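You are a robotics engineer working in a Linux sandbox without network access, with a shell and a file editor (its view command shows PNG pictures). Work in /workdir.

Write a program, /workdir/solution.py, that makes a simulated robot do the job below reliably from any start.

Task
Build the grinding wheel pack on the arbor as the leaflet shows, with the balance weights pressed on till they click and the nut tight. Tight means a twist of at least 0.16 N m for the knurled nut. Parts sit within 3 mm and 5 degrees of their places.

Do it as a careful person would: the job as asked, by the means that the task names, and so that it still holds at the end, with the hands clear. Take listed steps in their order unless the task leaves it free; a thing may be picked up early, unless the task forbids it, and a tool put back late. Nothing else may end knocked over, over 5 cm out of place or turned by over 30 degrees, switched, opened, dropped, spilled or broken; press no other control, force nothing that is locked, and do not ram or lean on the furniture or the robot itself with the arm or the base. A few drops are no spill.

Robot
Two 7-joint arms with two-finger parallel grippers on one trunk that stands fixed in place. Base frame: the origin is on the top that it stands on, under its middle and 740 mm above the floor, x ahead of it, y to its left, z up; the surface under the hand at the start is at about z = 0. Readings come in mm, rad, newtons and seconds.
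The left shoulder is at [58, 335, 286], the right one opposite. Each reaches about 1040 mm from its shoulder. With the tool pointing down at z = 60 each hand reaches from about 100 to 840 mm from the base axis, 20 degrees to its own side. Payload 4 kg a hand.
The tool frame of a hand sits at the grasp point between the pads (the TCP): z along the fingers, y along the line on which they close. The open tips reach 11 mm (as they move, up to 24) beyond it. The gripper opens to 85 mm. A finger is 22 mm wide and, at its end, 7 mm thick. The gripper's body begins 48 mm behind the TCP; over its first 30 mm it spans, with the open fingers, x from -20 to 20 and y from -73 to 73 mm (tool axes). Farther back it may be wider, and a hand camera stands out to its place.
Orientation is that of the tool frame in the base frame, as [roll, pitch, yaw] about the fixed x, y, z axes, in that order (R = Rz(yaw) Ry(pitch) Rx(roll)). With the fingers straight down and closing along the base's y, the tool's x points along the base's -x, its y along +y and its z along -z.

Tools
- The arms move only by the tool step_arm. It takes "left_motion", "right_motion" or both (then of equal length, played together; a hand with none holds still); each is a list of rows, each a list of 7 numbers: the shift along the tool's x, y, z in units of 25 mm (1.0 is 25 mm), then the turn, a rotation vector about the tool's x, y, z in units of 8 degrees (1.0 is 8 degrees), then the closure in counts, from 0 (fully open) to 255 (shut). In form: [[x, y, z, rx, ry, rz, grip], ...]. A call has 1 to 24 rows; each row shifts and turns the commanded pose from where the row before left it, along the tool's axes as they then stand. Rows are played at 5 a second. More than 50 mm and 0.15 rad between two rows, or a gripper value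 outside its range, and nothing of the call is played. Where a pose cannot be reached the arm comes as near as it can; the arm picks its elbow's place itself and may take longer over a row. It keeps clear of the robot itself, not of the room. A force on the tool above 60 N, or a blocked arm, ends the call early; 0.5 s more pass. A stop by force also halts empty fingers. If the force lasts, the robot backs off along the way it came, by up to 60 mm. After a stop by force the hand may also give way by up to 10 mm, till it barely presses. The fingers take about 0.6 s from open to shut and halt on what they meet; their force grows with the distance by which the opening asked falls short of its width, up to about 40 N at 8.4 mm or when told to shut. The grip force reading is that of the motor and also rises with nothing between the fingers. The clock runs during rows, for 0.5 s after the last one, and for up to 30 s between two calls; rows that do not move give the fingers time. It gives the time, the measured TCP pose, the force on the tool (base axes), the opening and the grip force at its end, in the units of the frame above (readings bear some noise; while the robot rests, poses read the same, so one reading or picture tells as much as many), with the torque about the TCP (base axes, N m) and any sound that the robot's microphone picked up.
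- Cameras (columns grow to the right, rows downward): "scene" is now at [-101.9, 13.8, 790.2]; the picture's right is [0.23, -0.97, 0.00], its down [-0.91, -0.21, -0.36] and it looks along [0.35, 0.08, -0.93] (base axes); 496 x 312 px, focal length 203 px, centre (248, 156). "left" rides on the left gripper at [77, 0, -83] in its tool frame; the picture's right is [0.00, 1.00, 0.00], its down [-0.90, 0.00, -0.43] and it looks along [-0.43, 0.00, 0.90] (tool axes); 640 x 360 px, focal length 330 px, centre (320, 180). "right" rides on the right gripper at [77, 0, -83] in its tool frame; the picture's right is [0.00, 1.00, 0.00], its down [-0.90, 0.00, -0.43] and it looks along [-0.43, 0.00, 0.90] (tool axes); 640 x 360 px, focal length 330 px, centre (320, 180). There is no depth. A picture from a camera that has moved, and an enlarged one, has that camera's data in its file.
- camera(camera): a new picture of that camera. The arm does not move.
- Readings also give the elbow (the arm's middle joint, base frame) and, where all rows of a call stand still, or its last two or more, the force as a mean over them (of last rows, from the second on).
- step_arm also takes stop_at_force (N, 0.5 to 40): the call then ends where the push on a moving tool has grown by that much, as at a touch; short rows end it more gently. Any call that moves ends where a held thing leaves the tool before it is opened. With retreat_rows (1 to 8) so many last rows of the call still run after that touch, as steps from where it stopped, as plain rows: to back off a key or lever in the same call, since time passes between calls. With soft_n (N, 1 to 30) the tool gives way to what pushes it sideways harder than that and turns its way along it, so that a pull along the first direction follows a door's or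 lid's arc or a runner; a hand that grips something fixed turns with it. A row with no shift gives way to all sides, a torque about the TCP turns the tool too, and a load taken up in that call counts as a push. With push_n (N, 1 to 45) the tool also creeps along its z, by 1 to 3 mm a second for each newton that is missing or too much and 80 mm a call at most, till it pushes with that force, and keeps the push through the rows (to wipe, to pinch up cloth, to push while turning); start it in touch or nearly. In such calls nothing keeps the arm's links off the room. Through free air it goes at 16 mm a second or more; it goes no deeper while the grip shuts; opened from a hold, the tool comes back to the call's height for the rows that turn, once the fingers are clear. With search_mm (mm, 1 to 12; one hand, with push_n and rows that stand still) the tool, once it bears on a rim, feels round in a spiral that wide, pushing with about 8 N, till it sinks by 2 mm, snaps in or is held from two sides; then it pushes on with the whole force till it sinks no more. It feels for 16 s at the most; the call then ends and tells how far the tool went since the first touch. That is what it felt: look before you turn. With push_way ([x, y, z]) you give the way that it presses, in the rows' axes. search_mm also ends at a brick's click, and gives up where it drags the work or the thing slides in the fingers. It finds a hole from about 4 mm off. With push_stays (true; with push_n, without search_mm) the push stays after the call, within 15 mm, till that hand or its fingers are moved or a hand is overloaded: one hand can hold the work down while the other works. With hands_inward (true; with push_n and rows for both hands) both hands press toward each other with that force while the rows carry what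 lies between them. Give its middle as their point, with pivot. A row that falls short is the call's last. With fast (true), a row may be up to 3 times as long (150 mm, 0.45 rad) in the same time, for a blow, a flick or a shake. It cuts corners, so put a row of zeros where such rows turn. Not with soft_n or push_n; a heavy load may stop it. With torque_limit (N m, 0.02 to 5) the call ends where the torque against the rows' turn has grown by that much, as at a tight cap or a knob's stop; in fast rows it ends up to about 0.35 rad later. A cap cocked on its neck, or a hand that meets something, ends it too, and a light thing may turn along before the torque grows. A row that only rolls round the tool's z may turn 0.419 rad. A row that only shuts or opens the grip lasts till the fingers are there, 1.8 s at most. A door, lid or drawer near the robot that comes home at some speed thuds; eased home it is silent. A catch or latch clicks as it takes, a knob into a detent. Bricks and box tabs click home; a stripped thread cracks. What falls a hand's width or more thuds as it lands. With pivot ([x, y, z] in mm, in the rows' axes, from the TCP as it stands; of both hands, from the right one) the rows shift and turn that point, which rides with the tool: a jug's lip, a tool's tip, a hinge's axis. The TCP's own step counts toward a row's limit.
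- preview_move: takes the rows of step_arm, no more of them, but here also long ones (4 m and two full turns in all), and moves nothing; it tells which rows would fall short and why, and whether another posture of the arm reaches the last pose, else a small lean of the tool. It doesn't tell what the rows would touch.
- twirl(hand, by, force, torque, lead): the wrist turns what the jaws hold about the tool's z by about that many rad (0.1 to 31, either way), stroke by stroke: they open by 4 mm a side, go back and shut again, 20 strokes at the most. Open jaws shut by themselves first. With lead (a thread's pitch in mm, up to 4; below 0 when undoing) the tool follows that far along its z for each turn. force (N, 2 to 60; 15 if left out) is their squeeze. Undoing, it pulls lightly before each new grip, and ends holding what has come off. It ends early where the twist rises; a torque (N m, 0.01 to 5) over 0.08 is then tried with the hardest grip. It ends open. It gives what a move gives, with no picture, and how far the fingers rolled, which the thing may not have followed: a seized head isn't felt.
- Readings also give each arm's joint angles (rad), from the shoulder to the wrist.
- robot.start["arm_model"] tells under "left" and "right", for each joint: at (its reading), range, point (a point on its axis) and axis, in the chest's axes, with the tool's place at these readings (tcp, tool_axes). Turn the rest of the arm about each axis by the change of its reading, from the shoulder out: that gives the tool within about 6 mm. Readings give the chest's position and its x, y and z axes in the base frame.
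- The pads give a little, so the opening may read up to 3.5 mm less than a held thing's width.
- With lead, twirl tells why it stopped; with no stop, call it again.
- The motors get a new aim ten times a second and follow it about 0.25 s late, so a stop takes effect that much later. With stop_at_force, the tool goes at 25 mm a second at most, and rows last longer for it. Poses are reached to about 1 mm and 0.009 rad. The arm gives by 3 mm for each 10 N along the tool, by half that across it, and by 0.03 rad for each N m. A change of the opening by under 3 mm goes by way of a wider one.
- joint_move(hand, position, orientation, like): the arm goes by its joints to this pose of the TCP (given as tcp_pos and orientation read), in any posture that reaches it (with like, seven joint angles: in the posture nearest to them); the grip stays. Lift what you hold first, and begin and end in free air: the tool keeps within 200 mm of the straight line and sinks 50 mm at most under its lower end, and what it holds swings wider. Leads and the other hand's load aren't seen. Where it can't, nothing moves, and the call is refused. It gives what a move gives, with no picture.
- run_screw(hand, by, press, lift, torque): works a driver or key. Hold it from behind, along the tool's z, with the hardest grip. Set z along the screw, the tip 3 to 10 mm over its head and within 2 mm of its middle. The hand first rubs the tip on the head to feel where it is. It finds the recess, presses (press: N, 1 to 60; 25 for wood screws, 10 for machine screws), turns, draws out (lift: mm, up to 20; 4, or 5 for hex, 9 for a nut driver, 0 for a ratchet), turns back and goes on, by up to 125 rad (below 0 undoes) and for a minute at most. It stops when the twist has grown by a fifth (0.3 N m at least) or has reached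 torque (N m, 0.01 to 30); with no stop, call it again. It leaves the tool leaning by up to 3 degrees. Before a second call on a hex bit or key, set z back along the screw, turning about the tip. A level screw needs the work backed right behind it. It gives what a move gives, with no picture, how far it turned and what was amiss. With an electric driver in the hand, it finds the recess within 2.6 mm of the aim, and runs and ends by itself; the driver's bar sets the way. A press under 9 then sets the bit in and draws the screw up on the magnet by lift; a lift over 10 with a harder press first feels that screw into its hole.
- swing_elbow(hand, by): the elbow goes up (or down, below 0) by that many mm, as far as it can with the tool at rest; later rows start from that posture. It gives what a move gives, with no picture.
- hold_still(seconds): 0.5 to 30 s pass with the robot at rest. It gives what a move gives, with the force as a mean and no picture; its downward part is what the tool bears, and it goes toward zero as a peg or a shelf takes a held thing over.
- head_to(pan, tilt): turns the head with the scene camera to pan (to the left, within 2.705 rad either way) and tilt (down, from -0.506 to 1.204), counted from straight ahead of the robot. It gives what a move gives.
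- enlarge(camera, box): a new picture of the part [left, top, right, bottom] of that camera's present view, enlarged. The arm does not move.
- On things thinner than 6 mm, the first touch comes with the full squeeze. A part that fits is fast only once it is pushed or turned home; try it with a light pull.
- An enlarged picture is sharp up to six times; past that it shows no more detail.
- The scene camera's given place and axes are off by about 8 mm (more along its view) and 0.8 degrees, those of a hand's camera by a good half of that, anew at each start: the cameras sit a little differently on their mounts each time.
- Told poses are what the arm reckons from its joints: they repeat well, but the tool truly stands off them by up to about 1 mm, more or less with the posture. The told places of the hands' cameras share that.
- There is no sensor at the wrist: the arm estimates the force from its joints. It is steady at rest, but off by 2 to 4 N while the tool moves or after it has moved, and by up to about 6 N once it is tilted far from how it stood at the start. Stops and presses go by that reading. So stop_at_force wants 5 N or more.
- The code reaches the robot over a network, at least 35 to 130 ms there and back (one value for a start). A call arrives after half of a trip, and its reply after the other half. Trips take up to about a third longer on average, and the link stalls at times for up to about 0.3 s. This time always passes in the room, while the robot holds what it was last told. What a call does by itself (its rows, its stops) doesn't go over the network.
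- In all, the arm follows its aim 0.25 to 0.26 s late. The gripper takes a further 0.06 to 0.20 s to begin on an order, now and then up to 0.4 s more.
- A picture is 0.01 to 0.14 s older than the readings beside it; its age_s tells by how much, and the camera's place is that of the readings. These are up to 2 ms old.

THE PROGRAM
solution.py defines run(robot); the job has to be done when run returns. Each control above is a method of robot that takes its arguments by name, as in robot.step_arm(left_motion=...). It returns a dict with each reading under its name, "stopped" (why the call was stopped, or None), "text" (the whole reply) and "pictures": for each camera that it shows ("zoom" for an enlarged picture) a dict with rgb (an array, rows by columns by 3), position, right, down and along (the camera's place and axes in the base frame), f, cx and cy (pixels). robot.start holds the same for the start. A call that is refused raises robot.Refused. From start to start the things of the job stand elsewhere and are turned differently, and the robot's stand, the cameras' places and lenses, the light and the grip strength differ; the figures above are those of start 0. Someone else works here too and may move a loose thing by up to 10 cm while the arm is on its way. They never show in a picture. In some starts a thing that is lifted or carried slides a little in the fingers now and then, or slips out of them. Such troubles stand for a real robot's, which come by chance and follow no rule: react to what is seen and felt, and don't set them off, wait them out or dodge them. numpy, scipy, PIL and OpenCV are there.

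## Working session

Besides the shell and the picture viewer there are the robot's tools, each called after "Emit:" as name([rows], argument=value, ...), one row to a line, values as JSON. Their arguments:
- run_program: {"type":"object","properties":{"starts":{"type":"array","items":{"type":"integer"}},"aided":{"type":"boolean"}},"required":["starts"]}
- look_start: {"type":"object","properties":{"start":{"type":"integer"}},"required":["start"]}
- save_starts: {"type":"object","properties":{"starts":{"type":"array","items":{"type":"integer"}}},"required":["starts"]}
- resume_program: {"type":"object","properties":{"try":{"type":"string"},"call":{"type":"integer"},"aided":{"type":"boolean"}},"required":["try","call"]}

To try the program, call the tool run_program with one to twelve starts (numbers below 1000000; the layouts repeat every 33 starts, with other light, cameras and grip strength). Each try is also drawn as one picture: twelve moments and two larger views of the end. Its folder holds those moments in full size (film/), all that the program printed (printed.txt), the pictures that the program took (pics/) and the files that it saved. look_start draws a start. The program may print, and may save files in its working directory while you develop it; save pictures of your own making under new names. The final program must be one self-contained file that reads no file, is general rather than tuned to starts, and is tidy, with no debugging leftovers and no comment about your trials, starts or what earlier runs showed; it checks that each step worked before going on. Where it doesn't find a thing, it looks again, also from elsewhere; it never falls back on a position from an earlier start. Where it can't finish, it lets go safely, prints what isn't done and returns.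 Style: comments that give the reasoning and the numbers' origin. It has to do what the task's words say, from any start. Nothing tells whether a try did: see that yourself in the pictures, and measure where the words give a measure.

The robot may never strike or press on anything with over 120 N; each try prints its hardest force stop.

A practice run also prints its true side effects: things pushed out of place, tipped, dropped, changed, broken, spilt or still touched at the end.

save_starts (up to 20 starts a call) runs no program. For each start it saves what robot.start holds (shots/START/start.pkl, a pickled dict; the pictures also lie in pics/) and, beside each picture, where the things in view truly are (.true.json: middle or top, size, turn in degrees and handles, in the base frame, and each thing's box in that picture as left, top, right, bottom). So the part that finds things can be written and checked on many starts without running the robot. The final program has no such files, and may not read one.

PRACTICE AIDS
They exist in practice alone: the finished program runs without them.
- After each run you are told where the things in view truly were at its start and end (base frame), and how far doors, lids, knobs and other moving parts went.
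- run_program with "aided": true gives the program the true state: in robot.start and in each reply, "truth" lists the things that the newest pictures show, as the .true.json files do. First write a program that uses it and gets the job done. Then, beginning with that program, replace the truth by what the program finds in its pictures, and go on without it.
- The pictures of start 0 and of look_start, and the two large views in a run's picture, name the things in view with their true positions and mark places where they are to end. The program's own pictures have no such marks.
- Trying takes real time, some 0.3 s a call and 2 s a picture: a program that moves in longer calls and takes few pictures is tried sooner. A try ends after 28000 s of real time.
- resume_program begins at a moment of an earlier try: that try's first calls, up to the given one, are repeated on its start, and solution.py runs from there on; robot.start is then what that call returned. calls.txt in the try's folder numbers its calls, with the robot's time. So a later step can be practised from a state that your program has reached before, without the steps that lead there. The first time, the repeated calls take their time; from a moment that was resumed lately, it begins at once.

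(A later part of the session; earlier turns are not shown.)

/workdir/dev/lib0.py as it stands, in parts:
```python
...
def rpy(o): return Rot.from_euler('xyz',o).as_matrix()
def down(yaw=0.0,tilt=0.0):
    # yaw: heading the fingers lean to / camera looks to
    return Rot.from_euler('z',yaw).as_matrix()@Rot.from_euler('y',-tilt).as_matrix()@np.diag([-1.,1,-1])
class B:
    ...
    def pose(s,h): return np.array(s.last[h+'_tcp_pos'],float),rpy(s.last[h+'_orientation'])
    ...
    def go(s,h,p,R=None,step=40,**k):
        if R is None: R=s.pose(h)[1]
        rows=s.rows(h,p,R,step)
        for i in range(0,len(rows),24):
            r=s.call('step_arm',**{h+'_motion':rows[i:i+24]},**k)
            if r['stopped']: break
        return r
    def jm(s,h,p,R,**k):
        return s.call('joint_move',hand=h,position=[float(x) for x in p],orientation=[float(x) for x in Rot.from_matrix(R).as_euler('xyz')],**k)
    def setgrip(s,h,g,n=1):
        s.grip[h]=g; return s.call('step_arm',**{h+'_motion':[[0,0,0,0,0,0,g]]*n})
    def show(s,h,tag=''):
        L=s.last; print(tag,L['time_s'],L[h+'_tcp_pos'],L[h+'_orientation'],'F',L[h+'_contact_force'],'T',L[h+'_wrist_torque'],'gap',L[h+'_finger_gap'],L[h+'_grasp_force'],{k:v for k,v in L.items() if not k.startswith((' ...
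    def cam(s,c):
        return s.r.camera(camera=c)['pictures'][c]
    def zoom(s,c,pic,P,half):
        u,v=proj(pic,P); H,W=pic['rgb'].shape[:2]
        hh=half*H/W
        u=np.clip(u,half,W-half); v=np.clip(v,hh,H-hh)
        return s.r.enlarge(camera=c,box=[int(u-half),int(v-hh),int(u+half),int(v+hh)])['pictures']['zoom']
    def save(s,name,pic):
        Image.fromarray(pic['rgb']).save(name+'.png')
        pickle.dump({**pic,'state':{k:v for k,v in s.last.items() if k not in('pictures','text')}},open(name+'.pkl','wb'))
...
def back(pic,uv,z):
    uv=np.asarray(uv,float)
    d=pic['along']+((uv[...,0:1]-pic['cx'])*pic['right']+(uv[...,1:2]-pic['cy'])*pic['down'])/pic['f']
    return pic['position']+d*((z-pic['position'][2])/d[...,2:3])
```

View /workdir/pics/leafs.png

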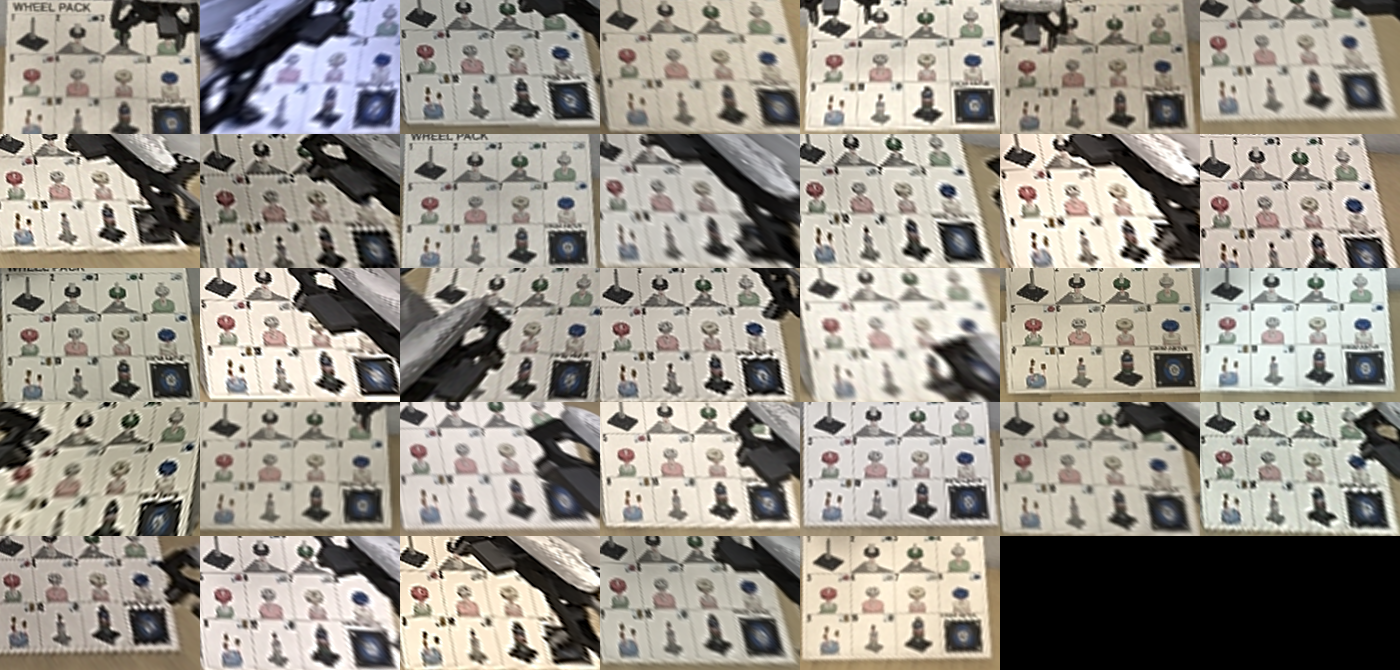

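Emit:
run_program(starts=[0], aided=true)

```text
start 0: the program ran to its end; ended at 18 s after 23 calls; force stops 0; side effects: none; picture: runs/005_start0/film.png
truly, at the start (base frame, mm): back flange middle [197.0, 364.0, 5.0], turned -98.0 degrees; abrasive wheel middle [227.0, -240.0, 7.0], turned -45.0 degrees; spacer ring middle [300.0, 132.0, 5.0], turned 167.0 degrees; abrasive wheel middle [374.0, -151.0, 7.0], turned 75.0 degrees; spacer ring middle [335.0, -284.0, 5.0], turned -167.0 degrees; abrasive wheel middle [252.0, 37.0, 7.0], turned 21.0 degrees; balance flange middle [126.0, -67.0, 9.0], turned 22.0 degrees; balance weight middle [379.0, -24.0, 7.0], turned 85.0 degrees; knurled nut middle [334.0, 207.0, 15.0], turned -123.0 degrees; leaflet middle [579.0, -46.0, 133.0], turned -87.0 degrees
truly, at the end (base frame, mm): back flange middle [197.0, 364.0, 5.0], turned -98.0 degrees; abrasive wheel middle [227.0, -240.0, 7.0], turned -45.0 degrees; abrasive wheel middle [374.0, -151.0, 7.0], turned 75.0 degrees; spacer ring middle [335.0, -284.0, 5.0], turned -167.0 degrees; abrasive wheel middle [252.0, 37.0, 7.0], turned 21.0 degrees; balance flange middle [126.0, -67.0, 9.0], turned 22.0 degrees; balance weight middle [379.0, -24.0, 7.0], turned 85.0 degrees; balance weight middle [182.0, -159.0, 7.0], turned -150.0 degrees; balance weight middle [340.0, -360.0, 7.0], turned -86.0 degrees; knurled nut middle [334.0, 207.0, 15.0], turned -123.0 degrees; leaflet middle [579.0, -46.0, 133.0], turned -87.0 degrees
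 1.7 [329.0, -99.8, 200.3] [-3.14, 0.0, 3.14] F [-1.0, -1.4, 0.0] T [0.24, -0.21, 0.03] gap 85.2 0.0 {}
 4.4 [150.2, -120.3, 120.7] [-3.139, 0.003, 3.14] F [-0.3, -0.5, -0.7] T [0.05, -0.18, -0.07] gap 85.2 0.1 {}
 8.4 [200.1, -330.2, 248.7] [3.138, -0.002, 3.14] F [-0.3, -0.6, -0.5] T [0.11, -0.03, -0.08] gap 85.2 0.0 {}
 10.5 [279.7, 200.0, 140.7] [3.14, 0.0, -3.14] F [1.4, -0.2, 0.3] T [0.25, 0.24, -0.03] gap 85.2 0.0 {}
 12.3 [230.3, 300.1, 138.4] [-3.137, 0.0, -3.14] F [1.3, -0.8, 0.3] T [0.25, 0.39, -0.11] gap 85.2 0.1 {}
 14.3 [280.2, 119.1, 199.8] [3.141, -0.001, -3.141] F [1.1, -0.4, 1.1] T [0.13, 0.27, -0.01] gap 85.2 0.0 {}
 17.8 [279.1, 50.3, 129.8] [3.14, 0.611, 1.567] F [0.2, 1.0, -0.3] T [-0.1, 0.08, 0.18] gap 85.2 0.0 {}
```

```bash
cd /workdir; cat > dev/mont.py <<'E'
import sys
from PIL import Image
out,cols,scale=sys.argv[1],int(sys.argv[2]),float(sys.argv[3]); fs=sys.argv[4:]
ims=[Image.open(f).convert('RGB') for f in fs]
w=int(max(i.width for i in ims)*scale); h=int(max(i.height for i in ims)*scale)
im=Image.new('RGB',(w*cols,h*((len(ims)+cols-1)//cols)))
for n,i in enumerate(ims): im.paste(i.resize((int(i.width*scale),int(i.height*scale)),Image.LANCZOS),((n%cols)*w,(n//cols)*h))
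im.save('/workdir/pics/'+out+'.png')
E
cd runs/005_start0; python3 ../../dev/mont.py m 3 1 a_arb.png a_pink.png a_w.png b_blue.png c_nut.png c_sp.png d_bf.png e_arb.png e_top.png
```

```text
(no output)
```

View /workdir/pics/m.png

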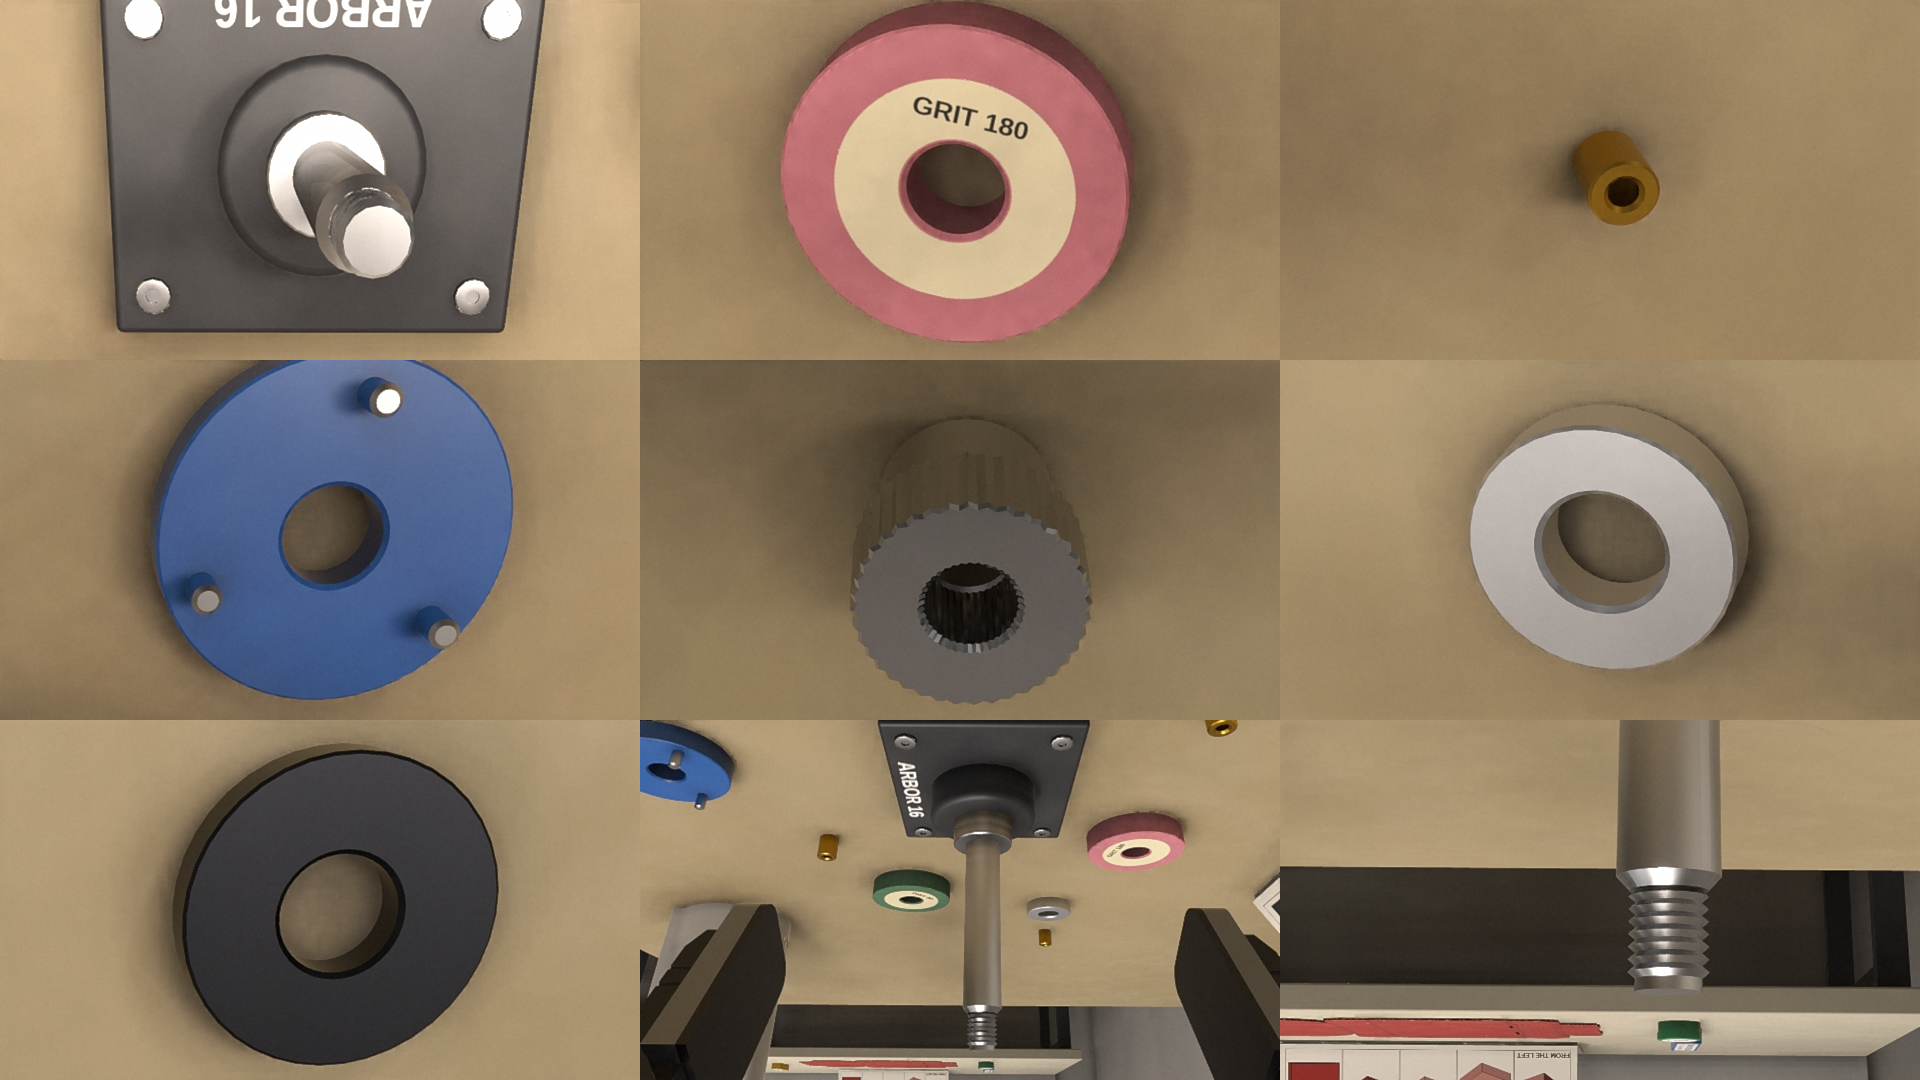

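```bash
cd /workdir/dev; cat > t3.py <<'E'
from lib0 import *
np.set_printoptions(precision=1,suppress=True)
D='../runs/005_start0/'
L=lambda n:pickle.load(open(D+n+'.pkl','rb'))
def ray(p,uv):
    d=p['along']+((uv[0]-p['cx'])*p['right']+(uv[1]-p['cy'])*p['down'])/p['f']; return d/np.linalg.norm(d)
def tri(*obs):
    A=np.zeros((3,3));b=np.zeros(3)
    for p,uv in obs:
        d=ray(p,uv);M=np.eye(3)-np.outer(d,d);A+=M;b+=M@p['position']
    X=np.linalg.solve(A,b); return X,[np.linalg.norm(np.cross(X-p['position'],ray(p,uv))).round(1) for p,uv in obs]
a,e,t=L('a_arb'),L('e_arb'),L('e_top')
print('screws')
for ua,ue in (((143,19),(283,112)),((502,17),(265,21)),((153,296),(402,112)),((472,296),(422,23))):
    print(tri((a,ua),(e,ue)))
print('top',tri((a,(377,242)),(t,(388,272))))
X=tri((a,(377,242)),(t,(388,272)))[0]
print('corner',tri((a,(118,330)),(e,(417,117))),tri((a,(504,331)),(e,(449,3))))
def onplane(p,uv):
    n=X-p['position']; n[2]=0; n/=np.linalg.norm(n); d=ray(p,uv); return p['position']+d*((X-p['position'])@n/(d@n))
for n,p,u1,u2 in (('shaft top',t,(337,152),(441,152)),('chamf',t,(349,168),(429,168)),('thr',t,(349,252),(429,252)),('tip',t,(355,270),(422,270)),('collar',e,(313,118),(372,118)),('boss',e,(292,85),(395,85))):
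    A,Bq=onplane(p,u1),onplane(p,u2); print(n,(A+Bq)/2,np.linalg.norm(A-Bq))
for v in (176,189,202,215,227,240,252): print(onplane(t,(349,v)))
p=L('b_blue')
for z in (18,): 
    P=back(p,[(388,40),(207,240),(444,275)],z); c=P.mean(0); print(P,c,np.linalg.norm(P-c,axis=1),np.degrees(np.arctan2(*(P-c)[:,1::-1].T)))
for z in (8,9,10,11): print(z,back(p,[(334,175)],z),np.linalg.norm(np.diff(back(p,[(159,200),(512,150)],z),axis=0)),np.linalg.norm(np.diff(back(p,[(283,183),(385,168)],z),axis=0)))
p=L('a_w'); print(back(p,[(343,191)],14),np.diff(back(p,[(328,191),(358,191)],14),axis=0),np.diff(back(p,[(323,191),(363,191)],14),axis=0))
p=L('a_pink'); print(back(p,[(315,190)],13),np.diff(back(p,[(266,188),(365,192)],13),axis=0),np.diff(back(p,[(195,185),(436,195)],13),axis=0))
p=L('c_nut'); print(back(p,[(331,246)],30),np.diff(back(p,[(285,246),(378,246)],30),axis=0),np.diff(back(p,[(212,246),(452,246)],30),axis=0))
for q in (a,e,t): print(q['position'],q['f'])
E
python3 t3.py
```

```text
screws
(array([ 244.7, -123.4,   13.6]), [np.float64(1.9), np.float64(1.9)])
(array([244.8, -34.1,  14.3]), [np.float64(2.2), np.float64(2.2)])
(array([ 313.2, -123.4,   13.5]), [np.float64(1.4), np.float64(1.4)])
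(array([313. , -34.1,  15.2]), [np.float64(1.5), np.float64(1.5)])
top (array([278.9, -78.3, 132.2]), [np.float64(0.9), np.float64(0.9)])
corner (array([ 323.2, -134. ,   11.5]), [np.float64(1.3), np.float64(1.3)]) (array([323.3, -23.3,  12.8]), [np.float64(1.3), np.float64(1.3)])
shaft top [280.  -78.3 115.8] 15.684936045781257
chamf [280.  -78.3 118.1] 12.005608435299516
thr [279.9 -78.3 129.7] 11.70149764660755
tip [279.9 -78.3 132.1] 9.747088894465767
collar [280.4 -78.3  39.3] 28.16548359992218
boss [280.9 -78.3  21.2] 50.82078062114293
[274.  -78.3 119.2]
[274.  -78.3 121. ]
[274.  -78.3 122.9]
[274.  -78.3 124.7]
[274.  -78.3 126.3]
[274.1 -78.3 128.1]
[274.1 -78.3 129.7]
[[101.3 -61.5  18. ]
 [133.1 -86.9  18. ]
 [139.2 -46.9  18. ]] [124.6 -65.1  18. ] [23.5 23.4 23.4] [171.2 -68.6  51.1]
8 [[124.8 -64.4   8. ]] 59.409243442255615 17.172221774746816
9 [[124.6 -64.7   9. ]] 59.10659828972248 17.084742295507137
10 [[124.3 -65.   10. ]] 58.80395313718933 16.997262816267472
11 [[124.1 -65.3  11. ]] 58.50130798465621 16.909783337027807
[[377.7 -22.4  14. ]] [[0.  5.1 0. ]] [[0.  6.8 0. ]]
[[ 372.8 -151.4   13. ]] [[ 0.8 16.7  0. ]] [[ 1.9 40.8  0. ]]
[[334.2 207.7  30. ]] [[-0.  12.2  0. ]] [[-0.  31.6  0. ]]
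[253.4 -99.9 284.3] 959.6
[279.7 161.  154.9] 555.5
[279.6 161.  154.9] 1507.9
```

```bash
cd /workdir; python3 dev/mont.py m 3 1 shots/{1,7,10,16,5,25}/pics/000_right.png shots/{1,7,10,16,5,25}/pics/000_left.png
```

```text
(no output)
```

View /workdir/pics/m.png

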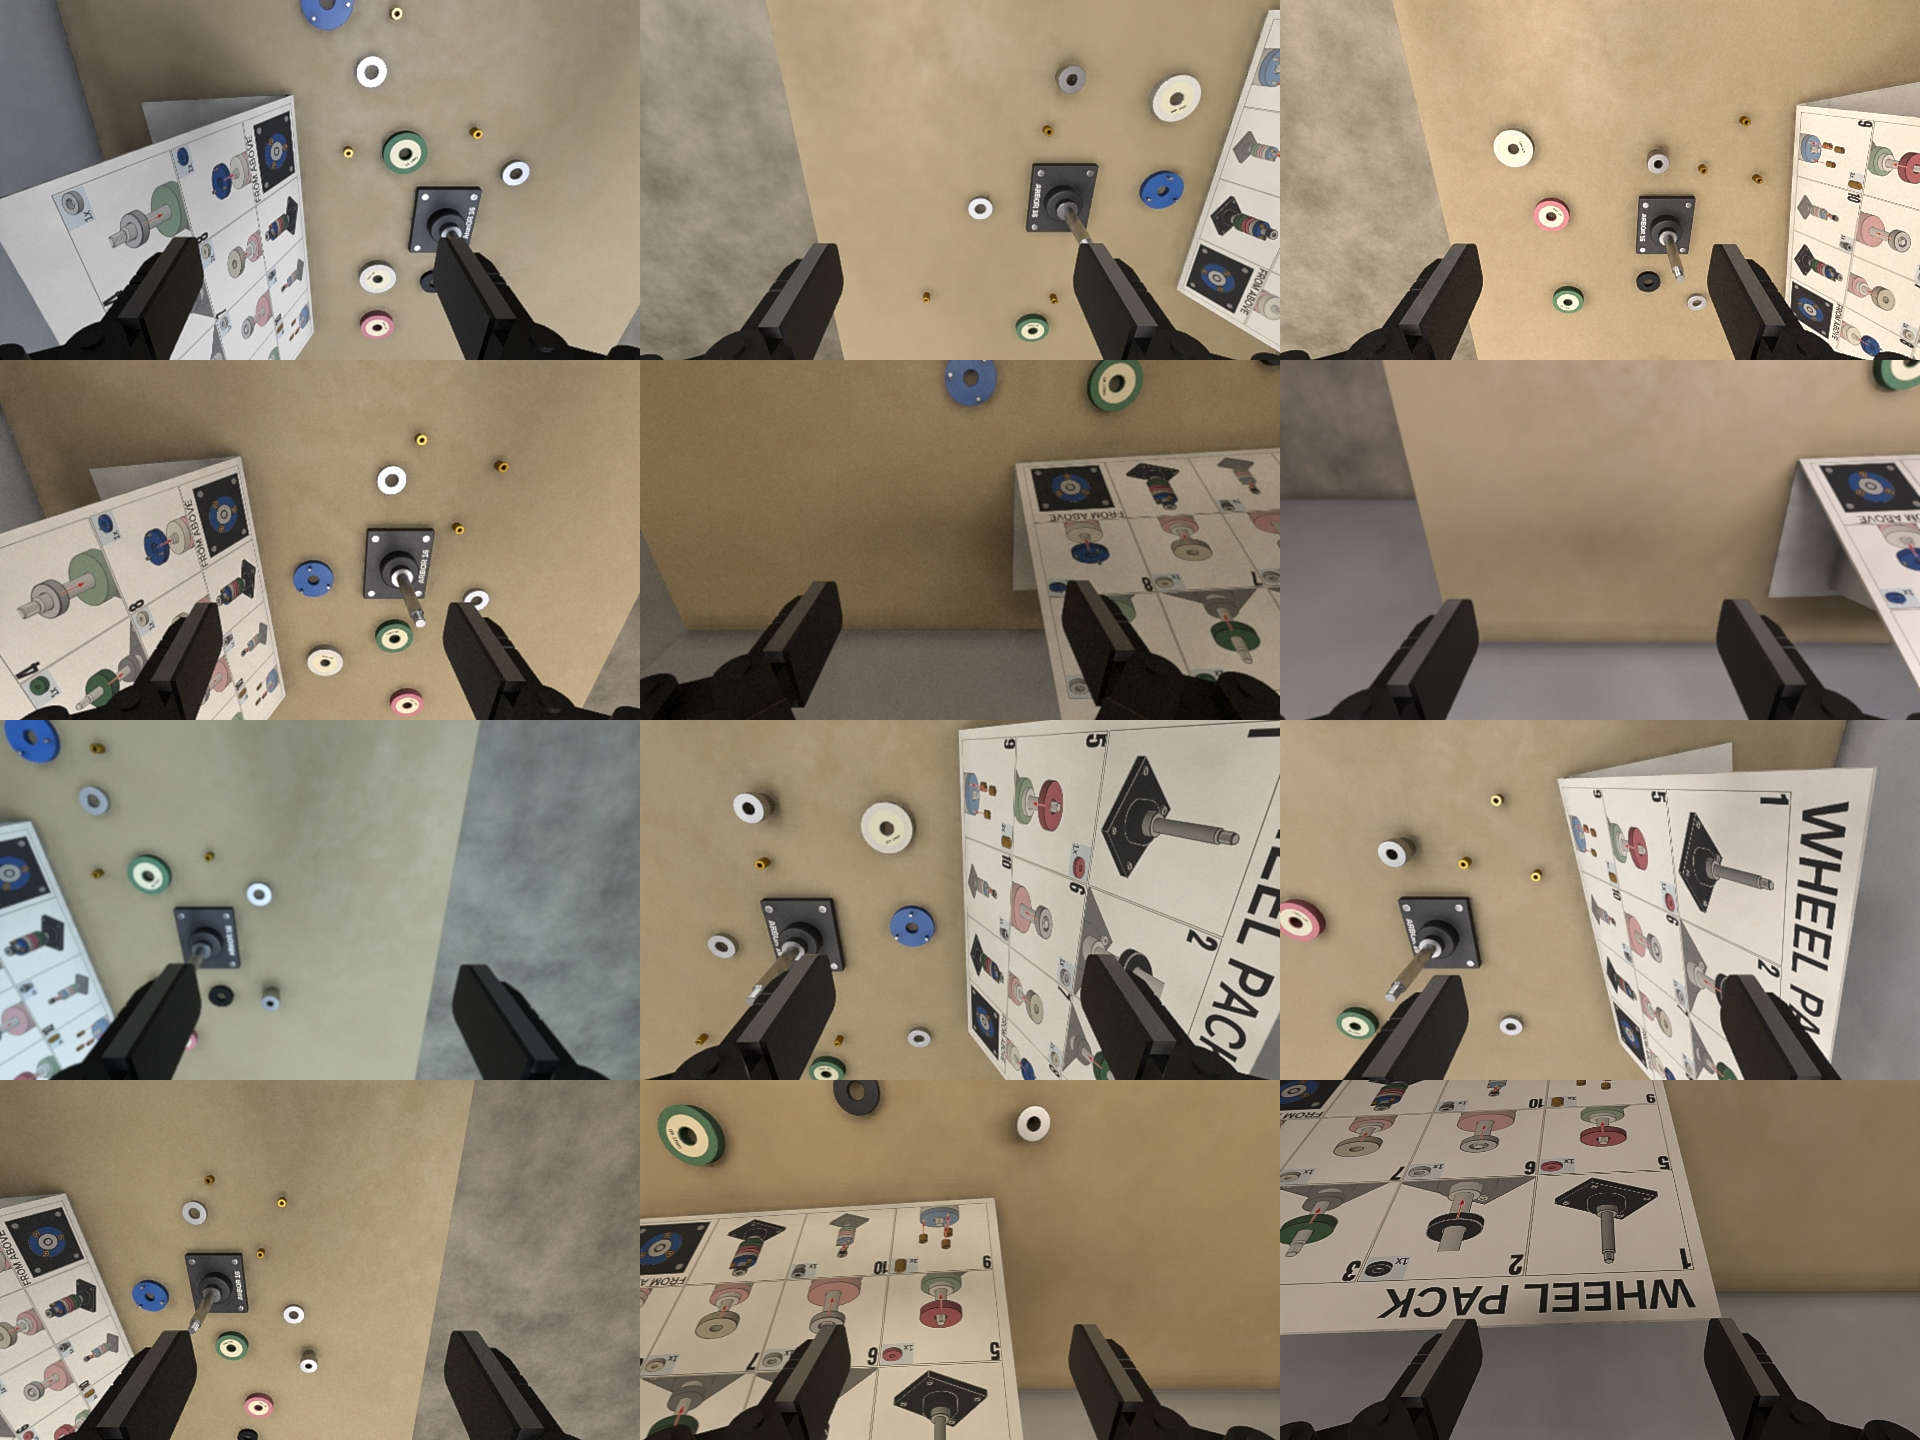

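```bash
cd /workdir/dev; cat >> lib0.py <<'E'
def top(head,tilt=0.0):
    # camera on the far/top side; fingers lean toward heading
    return down(np.radians(head),np.radians(tilt))@np.diag([-1.,-1,1])
CAMP=np.array([77.,0,-83]); CA=np.array([-0.43,0,0.903]); CA/=np.linalg.norm(CA); CR=np.array([0,1.,0]); CD=np.cross(CA,CR)
def campred(b,h):
    p,R=b.pose(h); return dict(position=p+R@CAMP,right=R@CR,down=R@CD,along=R@CA,f=329.9,cx=320,cy=180,rgb=np.zeros((360,640,3)))
def look(b,h,P,halfmm):
    c=campred(b,h); d=(np.array(P)-c['position'])@c['along']
    return b.zoom(h,c,P,min(319,max(54,halfmm*16/9*330/d)))
def turn_to(b,h,p,head0,head1,tilt0,tilt1):
    n=int(np.ceil(max(abs(head1-head0)/90,1))); p0=b.pose(h)[0]
    for i in range(1,n+1):
        b.go(h,p0+(np.array(p)-p0)*i/n,top(head0+(head1-head0)*i/n,tilt0+(tilt1-tilt0)*i/n))
def J(b,h,tag=''):
    L=b.last; print(tag,L[h+'_tcp_pos'],L[h+'_joint angles'],L[h+'_elbow'],L.get(h+" joints allow a turn about the tool's z of"))
E
cat > e3.py <<'E'
def run(robot):
    b=B(robot); h='right'
    G=np.array([227,-240,13.]); A=np.array([279.5,-78.5,40]); PK=np.array([374,-151,13.])
    b.go(h,[330,-200,250]); J(b,h)
    hd=180; tl=0; k=0
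    for head,tilt,z in ((180,0,70),(180,0,170),(90,0,170),(90,0,60),(0,0,60),(0,0,170),(-90,0,170),(-90,0,60),(-90,35,60),(0,35,170),(0,35,60),(60,35,60)):
        R=top(head,tilt)
        if head!=hd:
            b.go(h,[*b.pose(h)[0][:2],170]); turn_to(b,h,[G[0],G[1],170],hd,head,tl,tilt)
        b.go(h,[G[0],G[1],z],R); b.go(h,[G[0],G[1],z],R); hd,tl=head,tilt
        J(b,h,(head,tilt,z))
        b.save(f'g{k}',look(b,h,G,36)); 
        if k in (1,5,9): b.save(f'f{k}',b.cam(h))
        if z>100: b.save(f'p{k}',look(b,h,PK,36))
        k+=1
    b.go(h,[G[0],G[1],200]); turn_to(b,h,[380,-330,200],hd,0,tl,0)
    for g in (0,80,125,160,220):
        b.setgrip(h,g,2); b.show(h,g)
        b.save(f'fin{g}',b.r.enlarge(camera=h,box=[130,146,510,360])['pictures']['zoom'])
    b.setgrip(h,0,2)
    b.go(h,[330,-150,260]); 
    b.jm('left',[330,170,300],down(np.radians(-90),np.radians(65))); b.show('left')
    b.save('side0',look(b,'left',b.pose(h)[0]+[0,0,80],130))
    b.setgrip(h,255,2)
    b.save('side1',look(b,'left',b.pose(h)[0]+[0,0,0],50))
    b.setgrip(h,0,2)
    b.go(h,[330,-150,260],top(90,0)); 
    b.save('side2',look(b,'left',b.pose(h)[0]+[0,0,80],130))
    b.go(h,[330,-150,260],top(-0,0));b.go(h,[330,-150,260],top(-90,0)); 
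    b.save('side3',look(b,'left',b.pose(h)[0]+[0,0,80],130))
    b.go('left',[330,250,300],down(np.radians(-130),np.radians(50))); 
    b.save('post',b.cam('left'))
    b.go('left',[330,250,400],down(np.radians(-130),np.radians(70))); 
    b.save('post2',b.cam('left'))
E
cat lib0.py e3.py > ../solution.py
```

```text
(no output)
```

Emit:
run_program(starts=[0])

```text
start 0: the program ran to its end; ended at 90 s after 83 calls; force stops 0; side effects: none; picture: runs/006_start0/film.png
truly, at the start (base frame, mm): back flange middle [197.0, 364.0, 5.0], turned -98.0 degrees; abrasive wheel middle [227.0, -240.0, 7.0], turned -45.0 degrees; spacer ring middle [300.0, 132.0, 5.0], turned 167.0 degrees; abrasive wheel middle [374.0, -151.0, 7.0], turned 75.0 degrees; spacer ring middle [335.0, -284.0, 5.0], turned -167.0 degrees; abrasive wheel middle [252.0, 37.0, 7.0], turned 21.0 degrees; balance flange middle [126.0, -67.0, 9.0], turned 22.0 degrees; balance weight middle [379.0, -24.0, 7.0], turned 85.0 degrees; knurled nut middle [334.0, 207.0, 15.0], turned -123.0 degrees; leaflet middle [579.0, -46.0, 133.0], turned -87.0 degrees
truly, at the end (base frame, mm): back flange middle [197.0, 364.0, 5.0], turned -98.0 degrees; abrasive wheel middle [227.0, -240.0, 7.0], turned -45.0 degrees; spacer ring middle [300.0, 132.0, 5.0], turned 167.0 degrees; abrasive wheel middle [374.0, -151.0, 7.0], turned 75.0 degrees; spacer ring middle [335.0, -284.0, 5.0], turned -167.0 degrees; abrasive wheel middle [252.0, 37.0, 7.0], turned 21.0 degrees; balance flange middle [126.0, -67.0, 9.0], turned 22.0 degrees; balance weight middle [379.0, -24.0, 7.0], turned 85.0 degrees; balance weight middle [182.0, -159.0, 7.0], turned -150.0 degrees; knurled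 nut middle [334.0, 207.0, 15.0], turned -123.0 degrees; leaflet middle [579.0, -46.0, 133.0], turned -87.0 degrees
 [329.0, -199.8, 249.7] [-0.199, 0.086, -0.688, 1.99, 0.063, 1.086, 2.621] [90.1, -343.0, 704.9] [5.76, -1.745]
(180, 0, 70) [241.2, -234.7, 93.8] [-0.251, 0.358, -0.904, 2.531, 0.653, 0.471, 1.92] [196.0, -373.0, 682.0] [5.236, -2.269]
(180, 0, 170) [226.2, -239.6, 170.6] [-1.229, 0.185, -1.822, 2.416, 0.255, 0.789, 2.368] [71.1, -402.2, 700.1] [5.76, -2.269]
(90, 0, 170) [227.0, -240.0, 169.9] [-1.555, 0.094, -2.037, 2.421, 0.122, 0.763, 1.0] [46.0, -364.1, 705.0] [4.189, -3.84]
(90, 0, 60) [227.0, -240.2, 117.2] [-1.717, -0.236, -1.939, 2.531, -0.419, 0.564, 1.7] [61.1, -225.1, 693.0] [5.934, -1.571]
(0, 0, 60) [227.4, -239.7, 114.8] [-1.651, -0.312, -1.815, 2.527, -0.543, 0.611, 0.286] [57.9, -193.9, 683.9] [4.189, -3.142]
(0, 0, 170) [227.0, -239.7, 170.6] [-1.047, -0.258, -1.246, 2.412, -0.326, 0.845, 0.033] [-4.9, -236.8, 691.0] [4.363, -3.316]
(-90, 0, 170) [227.3, -239.6, 170.7] [-1.386, -0.698, -1.115, 2.414, -0.672, 1.178, -0.888] [-0.0, -60.9, 604.0] [2.793, -5.061]
(-90, 0, 60) [229.0, -239.0, 107.1] [-1.6, -0.625, -1.511, 2.532, -0.859, 0.873, -0.827] [56.1, -79.0, 624.0] [2.618, -4.538]
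(-90, 35, 60) [227.1, -239.2, 60.3] [-1.363, -1.15, -1.792, 2.271, -0.695, 1.0, -1.506] [-33.0, 45.9, 452.1] [0.0, -5.934]
(0, 35, 170) [226.3, -237.4, 171.6] [-0.557, -0.478, -1.567, 2.532, 0.234, 0.625, -1.745] [-116.1, -235.0, 656.0] [2.618, -5.236]
(0, 35, 60) [227.1, -235.0, 171.0] [-0.567, -0.489, -1.564, 2.529, 0.209, 0.62, -1.702] [-118.0, -230.9, 654.0] [2.618, -5.236]
(60, 35, 60) [227.2, -232.7, 169.8] [-0.565, -0.49, -1.569, 2.532, 0.211, 0.609, -1.696] [-118.1, -230.9, 654.1] [2.269, -5.236]
0 52.5 [379.3, -329.9, 201.6] [3.138, -0.004, 0.0] F [-0.7, 0.2, -0.2] T [-0.2, -0.08, -0.01] gap 85.2 0.1 {}
80 54.0 [379.3, -329.9, 201.6] [3.138, -0.004, 0.0] F [-0.6, 0.2, 0.0] T [-0.17, -0.07, 0.02] gap 58.1 0.0 {}
125 55.6 [379.3, -329.9, 201.6] [3.138, -0.004, 0.0] F [-0.4, -0.2, -0.2] T [-0.08, -0.03, 0.02] gap 43.2 0.1 {}
160 57.0 [379.3, -329.9, 201.6] [3.138, -0.004, 0.0] F [-0.4, 0.2, -0.1] T [-0.12, -0.02, 0.01] gap 31.9 0.1 {}
220 58.5 [379.3, -329.9, 201.6] [3.138, -0.004, 0.0] F [-0.6, -0.1, -0.4] T [-0.1, -0.07, 0.0] gap 11.3 0.0 {}
 72.7 [329.9, 170.4, 299.6] [3.132, 1.133, 1.559] F [0.5, 1.5, -3.5] T [-0.47, 0.16, 0.08] gap 85.2 0.1 {}
```

```bash
cd /workdir/runs/006_start0; cat printed.txt;  python3 ../../dev/mont.py m 3 1 side0.png side1.png side2.png side3.png post.png post2.png fin0.png fin125.png fin220.png
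```

```text
 [329.0, -199.8, 249.7] [-0.199, 0.086, -0.688, 1.99, 0.063, 1.086, 2.621] [90.1, -343.0, 704.9] [5.76, -1.745]
(180, 0, 70) [241.2, -234.7, 93.8] [-0.251, 0.358, -0.904, 2.531, 0.653, 0.471, 1.92] [196.0, -373.0, 682.0] [5.236, -2.269]
(180, 0, 170) [226.2, -239.6, 170.6] [-1.229, 0.185, -1.822, 2.416, 0.255, 0.789, 2.368] [71.1, -402.2, 700.1] [5.76, -2.269]
(90, 0, 170) [227.0, -240.0, 169.9] [-1.555, 0.094, -2.037, 2.421, 0.122, 0.763, 1.0] [46.0, -364.1, 705.0] [4.189, -3.84]
(90, 0, 60) [227.0, -240.2, 117.2] [-1.717, -0.236, -1.939, 2.531, -0.419, 0.564, 1.7] [61.1, -225.1, 693.0] [5.934, -1.571]
(0, 0, 60) [227.4, -239.7, 114.8] [-1.651, -0.312, -1.815, 2.527, -0.543, 0.611, 0.286] [57.9, -193.9, 683.9] [4.189, -3.142]
(0, 0, 170) [227.0, -239.7, 170.6] [-1.047, -0.258, -1.246, 2.412, -0.326, 0.845, 0.033] [-4.9, -236.8, 691.0] [4.363, -3.316]
(-90, 0, 170) [227.3, -239.6, 170.7] [-1.386, -0.698, -1.115, 2.414, -0.672, 1.178, -0.888] [-0.0, -60.9, 604.0] [2.793, -5.061]
(-90, 0, 60) [229.0, -239.0, 107.1] [-1.6, -0.625, -1.511, 2.532, -0.859, 0.873, -0.827] [56.1, -79.0, 624.0] [2.618, -4.538]
(-90, 35, 60) [227.1, -239.2, 60.3] [-1.363, -1.15, -1.792, 2.271, -0.695, 1.0, -1.506] [-33.0, 45.9, 452.1] [0.0, -5.934]
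(0, 35, 170) [226.3, -237.4, 171.6] [-0.557, -0.478, -1.567, 2.532, 0.234, 0.625, -1.745] [-116.1, -235.0, 656.0] [2.618, -5.236]
(0, 35, 60) [227.1, -235.0, 171.0] [-0.567, -0.489, -1.564, 2.529, 0.209, 0.62, -1.702] [-118.0, -230.9, 654.0] [2.618, -5.236]
(60, 35, 60) [227.2, -232.7, 169.8] [-0.565, -0.49, -1.569, 2.532, 0.211, 0.609, -1.696] [-118.1, -230.9, 654.1] [2.269, -5.236]
0 52.5 [379.3, -329.9, 201.6] [3.138, -0.004, 0.0] F [-0.7, 0.2, -0.2] T [-0.2, -0.08, -0.01] gap 85.2 0.1 {}
80 54.0 [379.3, -329.9, 201.6] [3.138, -0.004, 0.0] F [-0.6, 0.2, 0.0] T [-0.17, -0.07, 0.02] gap 58.1 0.0 {}
125 55.6 [379.3, -329.9, 201.6] [3.138, -0.004, 0.0] F [-0.4, -0.2, -0.2] T [-0.08, -0.03, 0.02] gap 43.2 0.1 {}
160 57.0 [379.3, -329.9, 201.6] [3.138, -0.004, 0.0] F [-0.4, 0.2, -0.1] T [-0.12, -0.02, 0.01] gap 31.9 0.1 {}
220 58.5 [379.3, -329.9, 201.6] [3.138, -0.004, 0.0] F [-0.6, -0.1, -0.4] T [-0.1, -0.07, 0.0] gap 11.3 0.0 {}
 72.7 [329.9, 170.4, 299.6] [3.132, 1.133, 1.559] F [0.5, 1.5, -3.5] T [-0.47, 0.16, 0.08] gap 85.2 0.1 {}
```

View /workdir/pics/m.png

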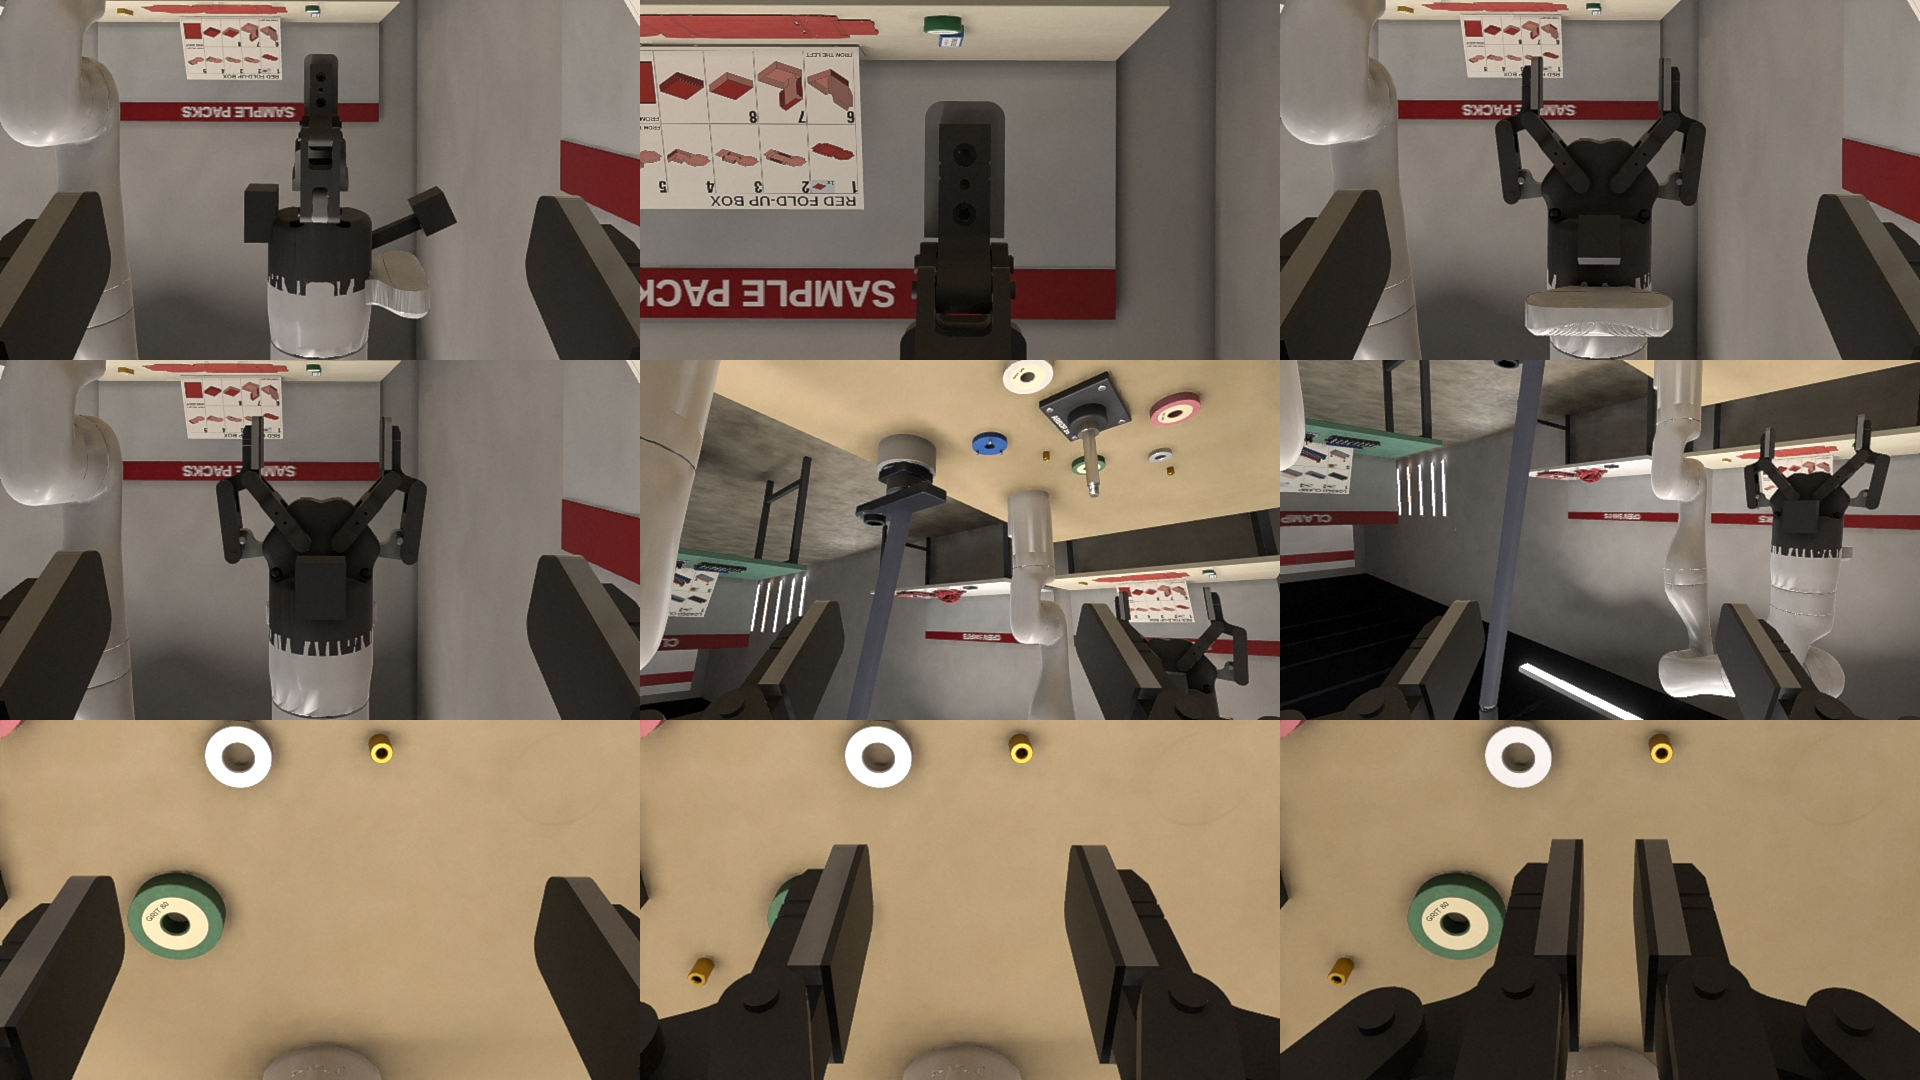

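```bash
cd /workdir/dev; cat > t4.py <<'E'
from lib0 import *
np.set_printoptions(precision=1,suppress=True)
D='../runs/006_start0/'
L=lambda n:pickle.load(open(D+n+'.pkl','rb'))
def ray(p,uv):
    d=p['along']+((uv[0]-p['cx'])*p['right']+(uv[1]-p['cy'])*p['down'])/p['f']; return d/np.linalg.norm(d)
def tool(p,uv,ax,off=0):
    t=np.array(p['state']['right_tcp_pos']);R=rpy(p['state']['right_orientation'])
    o=R.T@(p['position']-t); d=R.T@ray(p,uv); return o+d*((off-o[ax])/d[ax])
p=L('side0')
for n,uv,o in (('tip',(321,55),42),('cam1',(437,186),0),('cam2',(457,222),0),('cam3',(425,237),0),('cam4',(409,202),0),('box1',(245,184),0),('box2',(245,242),0),('box3',(278,184),0),('vis1',(428,270),30),('vis2',(430,315),30),('vis3',(385,252),30),('body',(269,260),0),('body',(372,260),0),('body0',(270,215),0),('br',(374,240),0),('fing',(296,130),20),('fing',(347,150),20)):
    print(n,tool(p,uv,1,-o))
p=L('side2')
for n,uv,o in (('tipL',(252,57),0),('tipR',(386,59),0),('kn',(216,122),0),('kn',(223,200),0),('padout',(241,110),0),('palm',(320,139),0),('body',(261,185),0),('cam',(298,216),77),('cam',(340,216),77),('vis',(245,295),80),('vis',(392,295),80)):
    print(n,tool(p,uv,0,o))
p=L('side1')
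for uv in ((300,102),(352,102),(286,125),(364,125),(285,236),(364,236),(274,255),(372,255)): print(uv,tool(p,uv,1,-4))
p=L('post');q=L('post2')
def onx(p,uv):
    n=np.array([0,0,0.])-p['position']; n[2]=0; n/=np.linalg.norm(n); d=ray(p,uv); return p['position']+d*((-p['position'])@n/(d@n))
for uv in ((238,90),(296,90),(238,110),(296,115),(216,150),(306,135),(247,165),(268,165),(208,350),(226,350)): print(uv,onx(p,uv))
for uv in ((240,5),(258,5),(202,345),(218,345)): print(uv,onx(q,uv))
E
python3 t4.py; cd ../runs/006_start0; python3 ../../dev/mont.py m 2 1.5 post.png fin0.png
```

```text
tip [  1.  -42.    8.3]
cam1 [ 84.8   0.  -84.4]
cam2 [  99.2    0.  -110.4]
cam3 [  76.1    0.  -121.2]
cam4 [ 64.6   0.  -96. ]
box1 [-53.8   0.  -82.9]
box2 [ -53.9    0.  -124.8]
box3 [-30.    0.  -82.9]
vis1 [  72.8  -30.  -135.6]
vis2 [  74.1  -30.  -165.8]
vis3 [  43.9  -30.  -123.5]
body [ -36.5    0.  -137.8]
body [  37.9    0.  -137.8]
body0 [ -35.8    0.  -105.3]
br [  39.3    0.  -123.4]
fing [-16.2 -20.  -42.3]
fing [ 18.9 -20.  -56.1]
tipL [  0.  -48.5   8.7]
tipR [ 0.  48.2  7.3]
kn [  0.  -74.5 -38.2]
kn [  0.  -69.4 -94.5]
padout [  0.  -56.4 -29.5]
palm [  0.    0.6 -50.4]
body [  0.  -42.  -83.7]
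cam [ 77.  -12.5 -88.3]
cam [ 77.   12.4 -88.3]
vis [  80.   -43.5 -134.1]
vis [  80.    42.9 -134. ]
(300, 102) [-5.4 -4.  21.7]
(352, 102) [ 8.9 -4.  21.7]
(286, 125) [-9.2 -4.  15.4]
(364, 125) [12.2 -4.  15.4]
(285, 236) [ -9.5  -4.  -15.1]
(364, 236) [ 12.1  -4.  -15.1]
(274, 255) [-12.6  -4.  -20.3]
(372, 255) [ 14.3  -4.  -20.3]
(238, 90) [-30.5  36.5   8.6]
(296, 90) [ 33.  -39.5  -1.5]
(238, 110) [-29.1  34.8  45.6]
(296, 115) [ 33.6 -40.2  46.3]
(216, 150) [-48.3  57.9 118.5]
(306, 135) [ 45. -54.  82.]
(247, 165) [-16.2  19.5 140.9]
(268, 165) [  5.2  -6.3 139. ]
(208, 350) [-40.9  48.9 412.6]
(226, 350) [-25.2  30.2 413.6]
(240, 5) [-15.   18.1 147.1]
(258, 5) [  1.5  -1.8 145.2]
(202, 345) [-59.6  71.9 662.1]
(218, 345) [-44.3  53.4 664.8]
```

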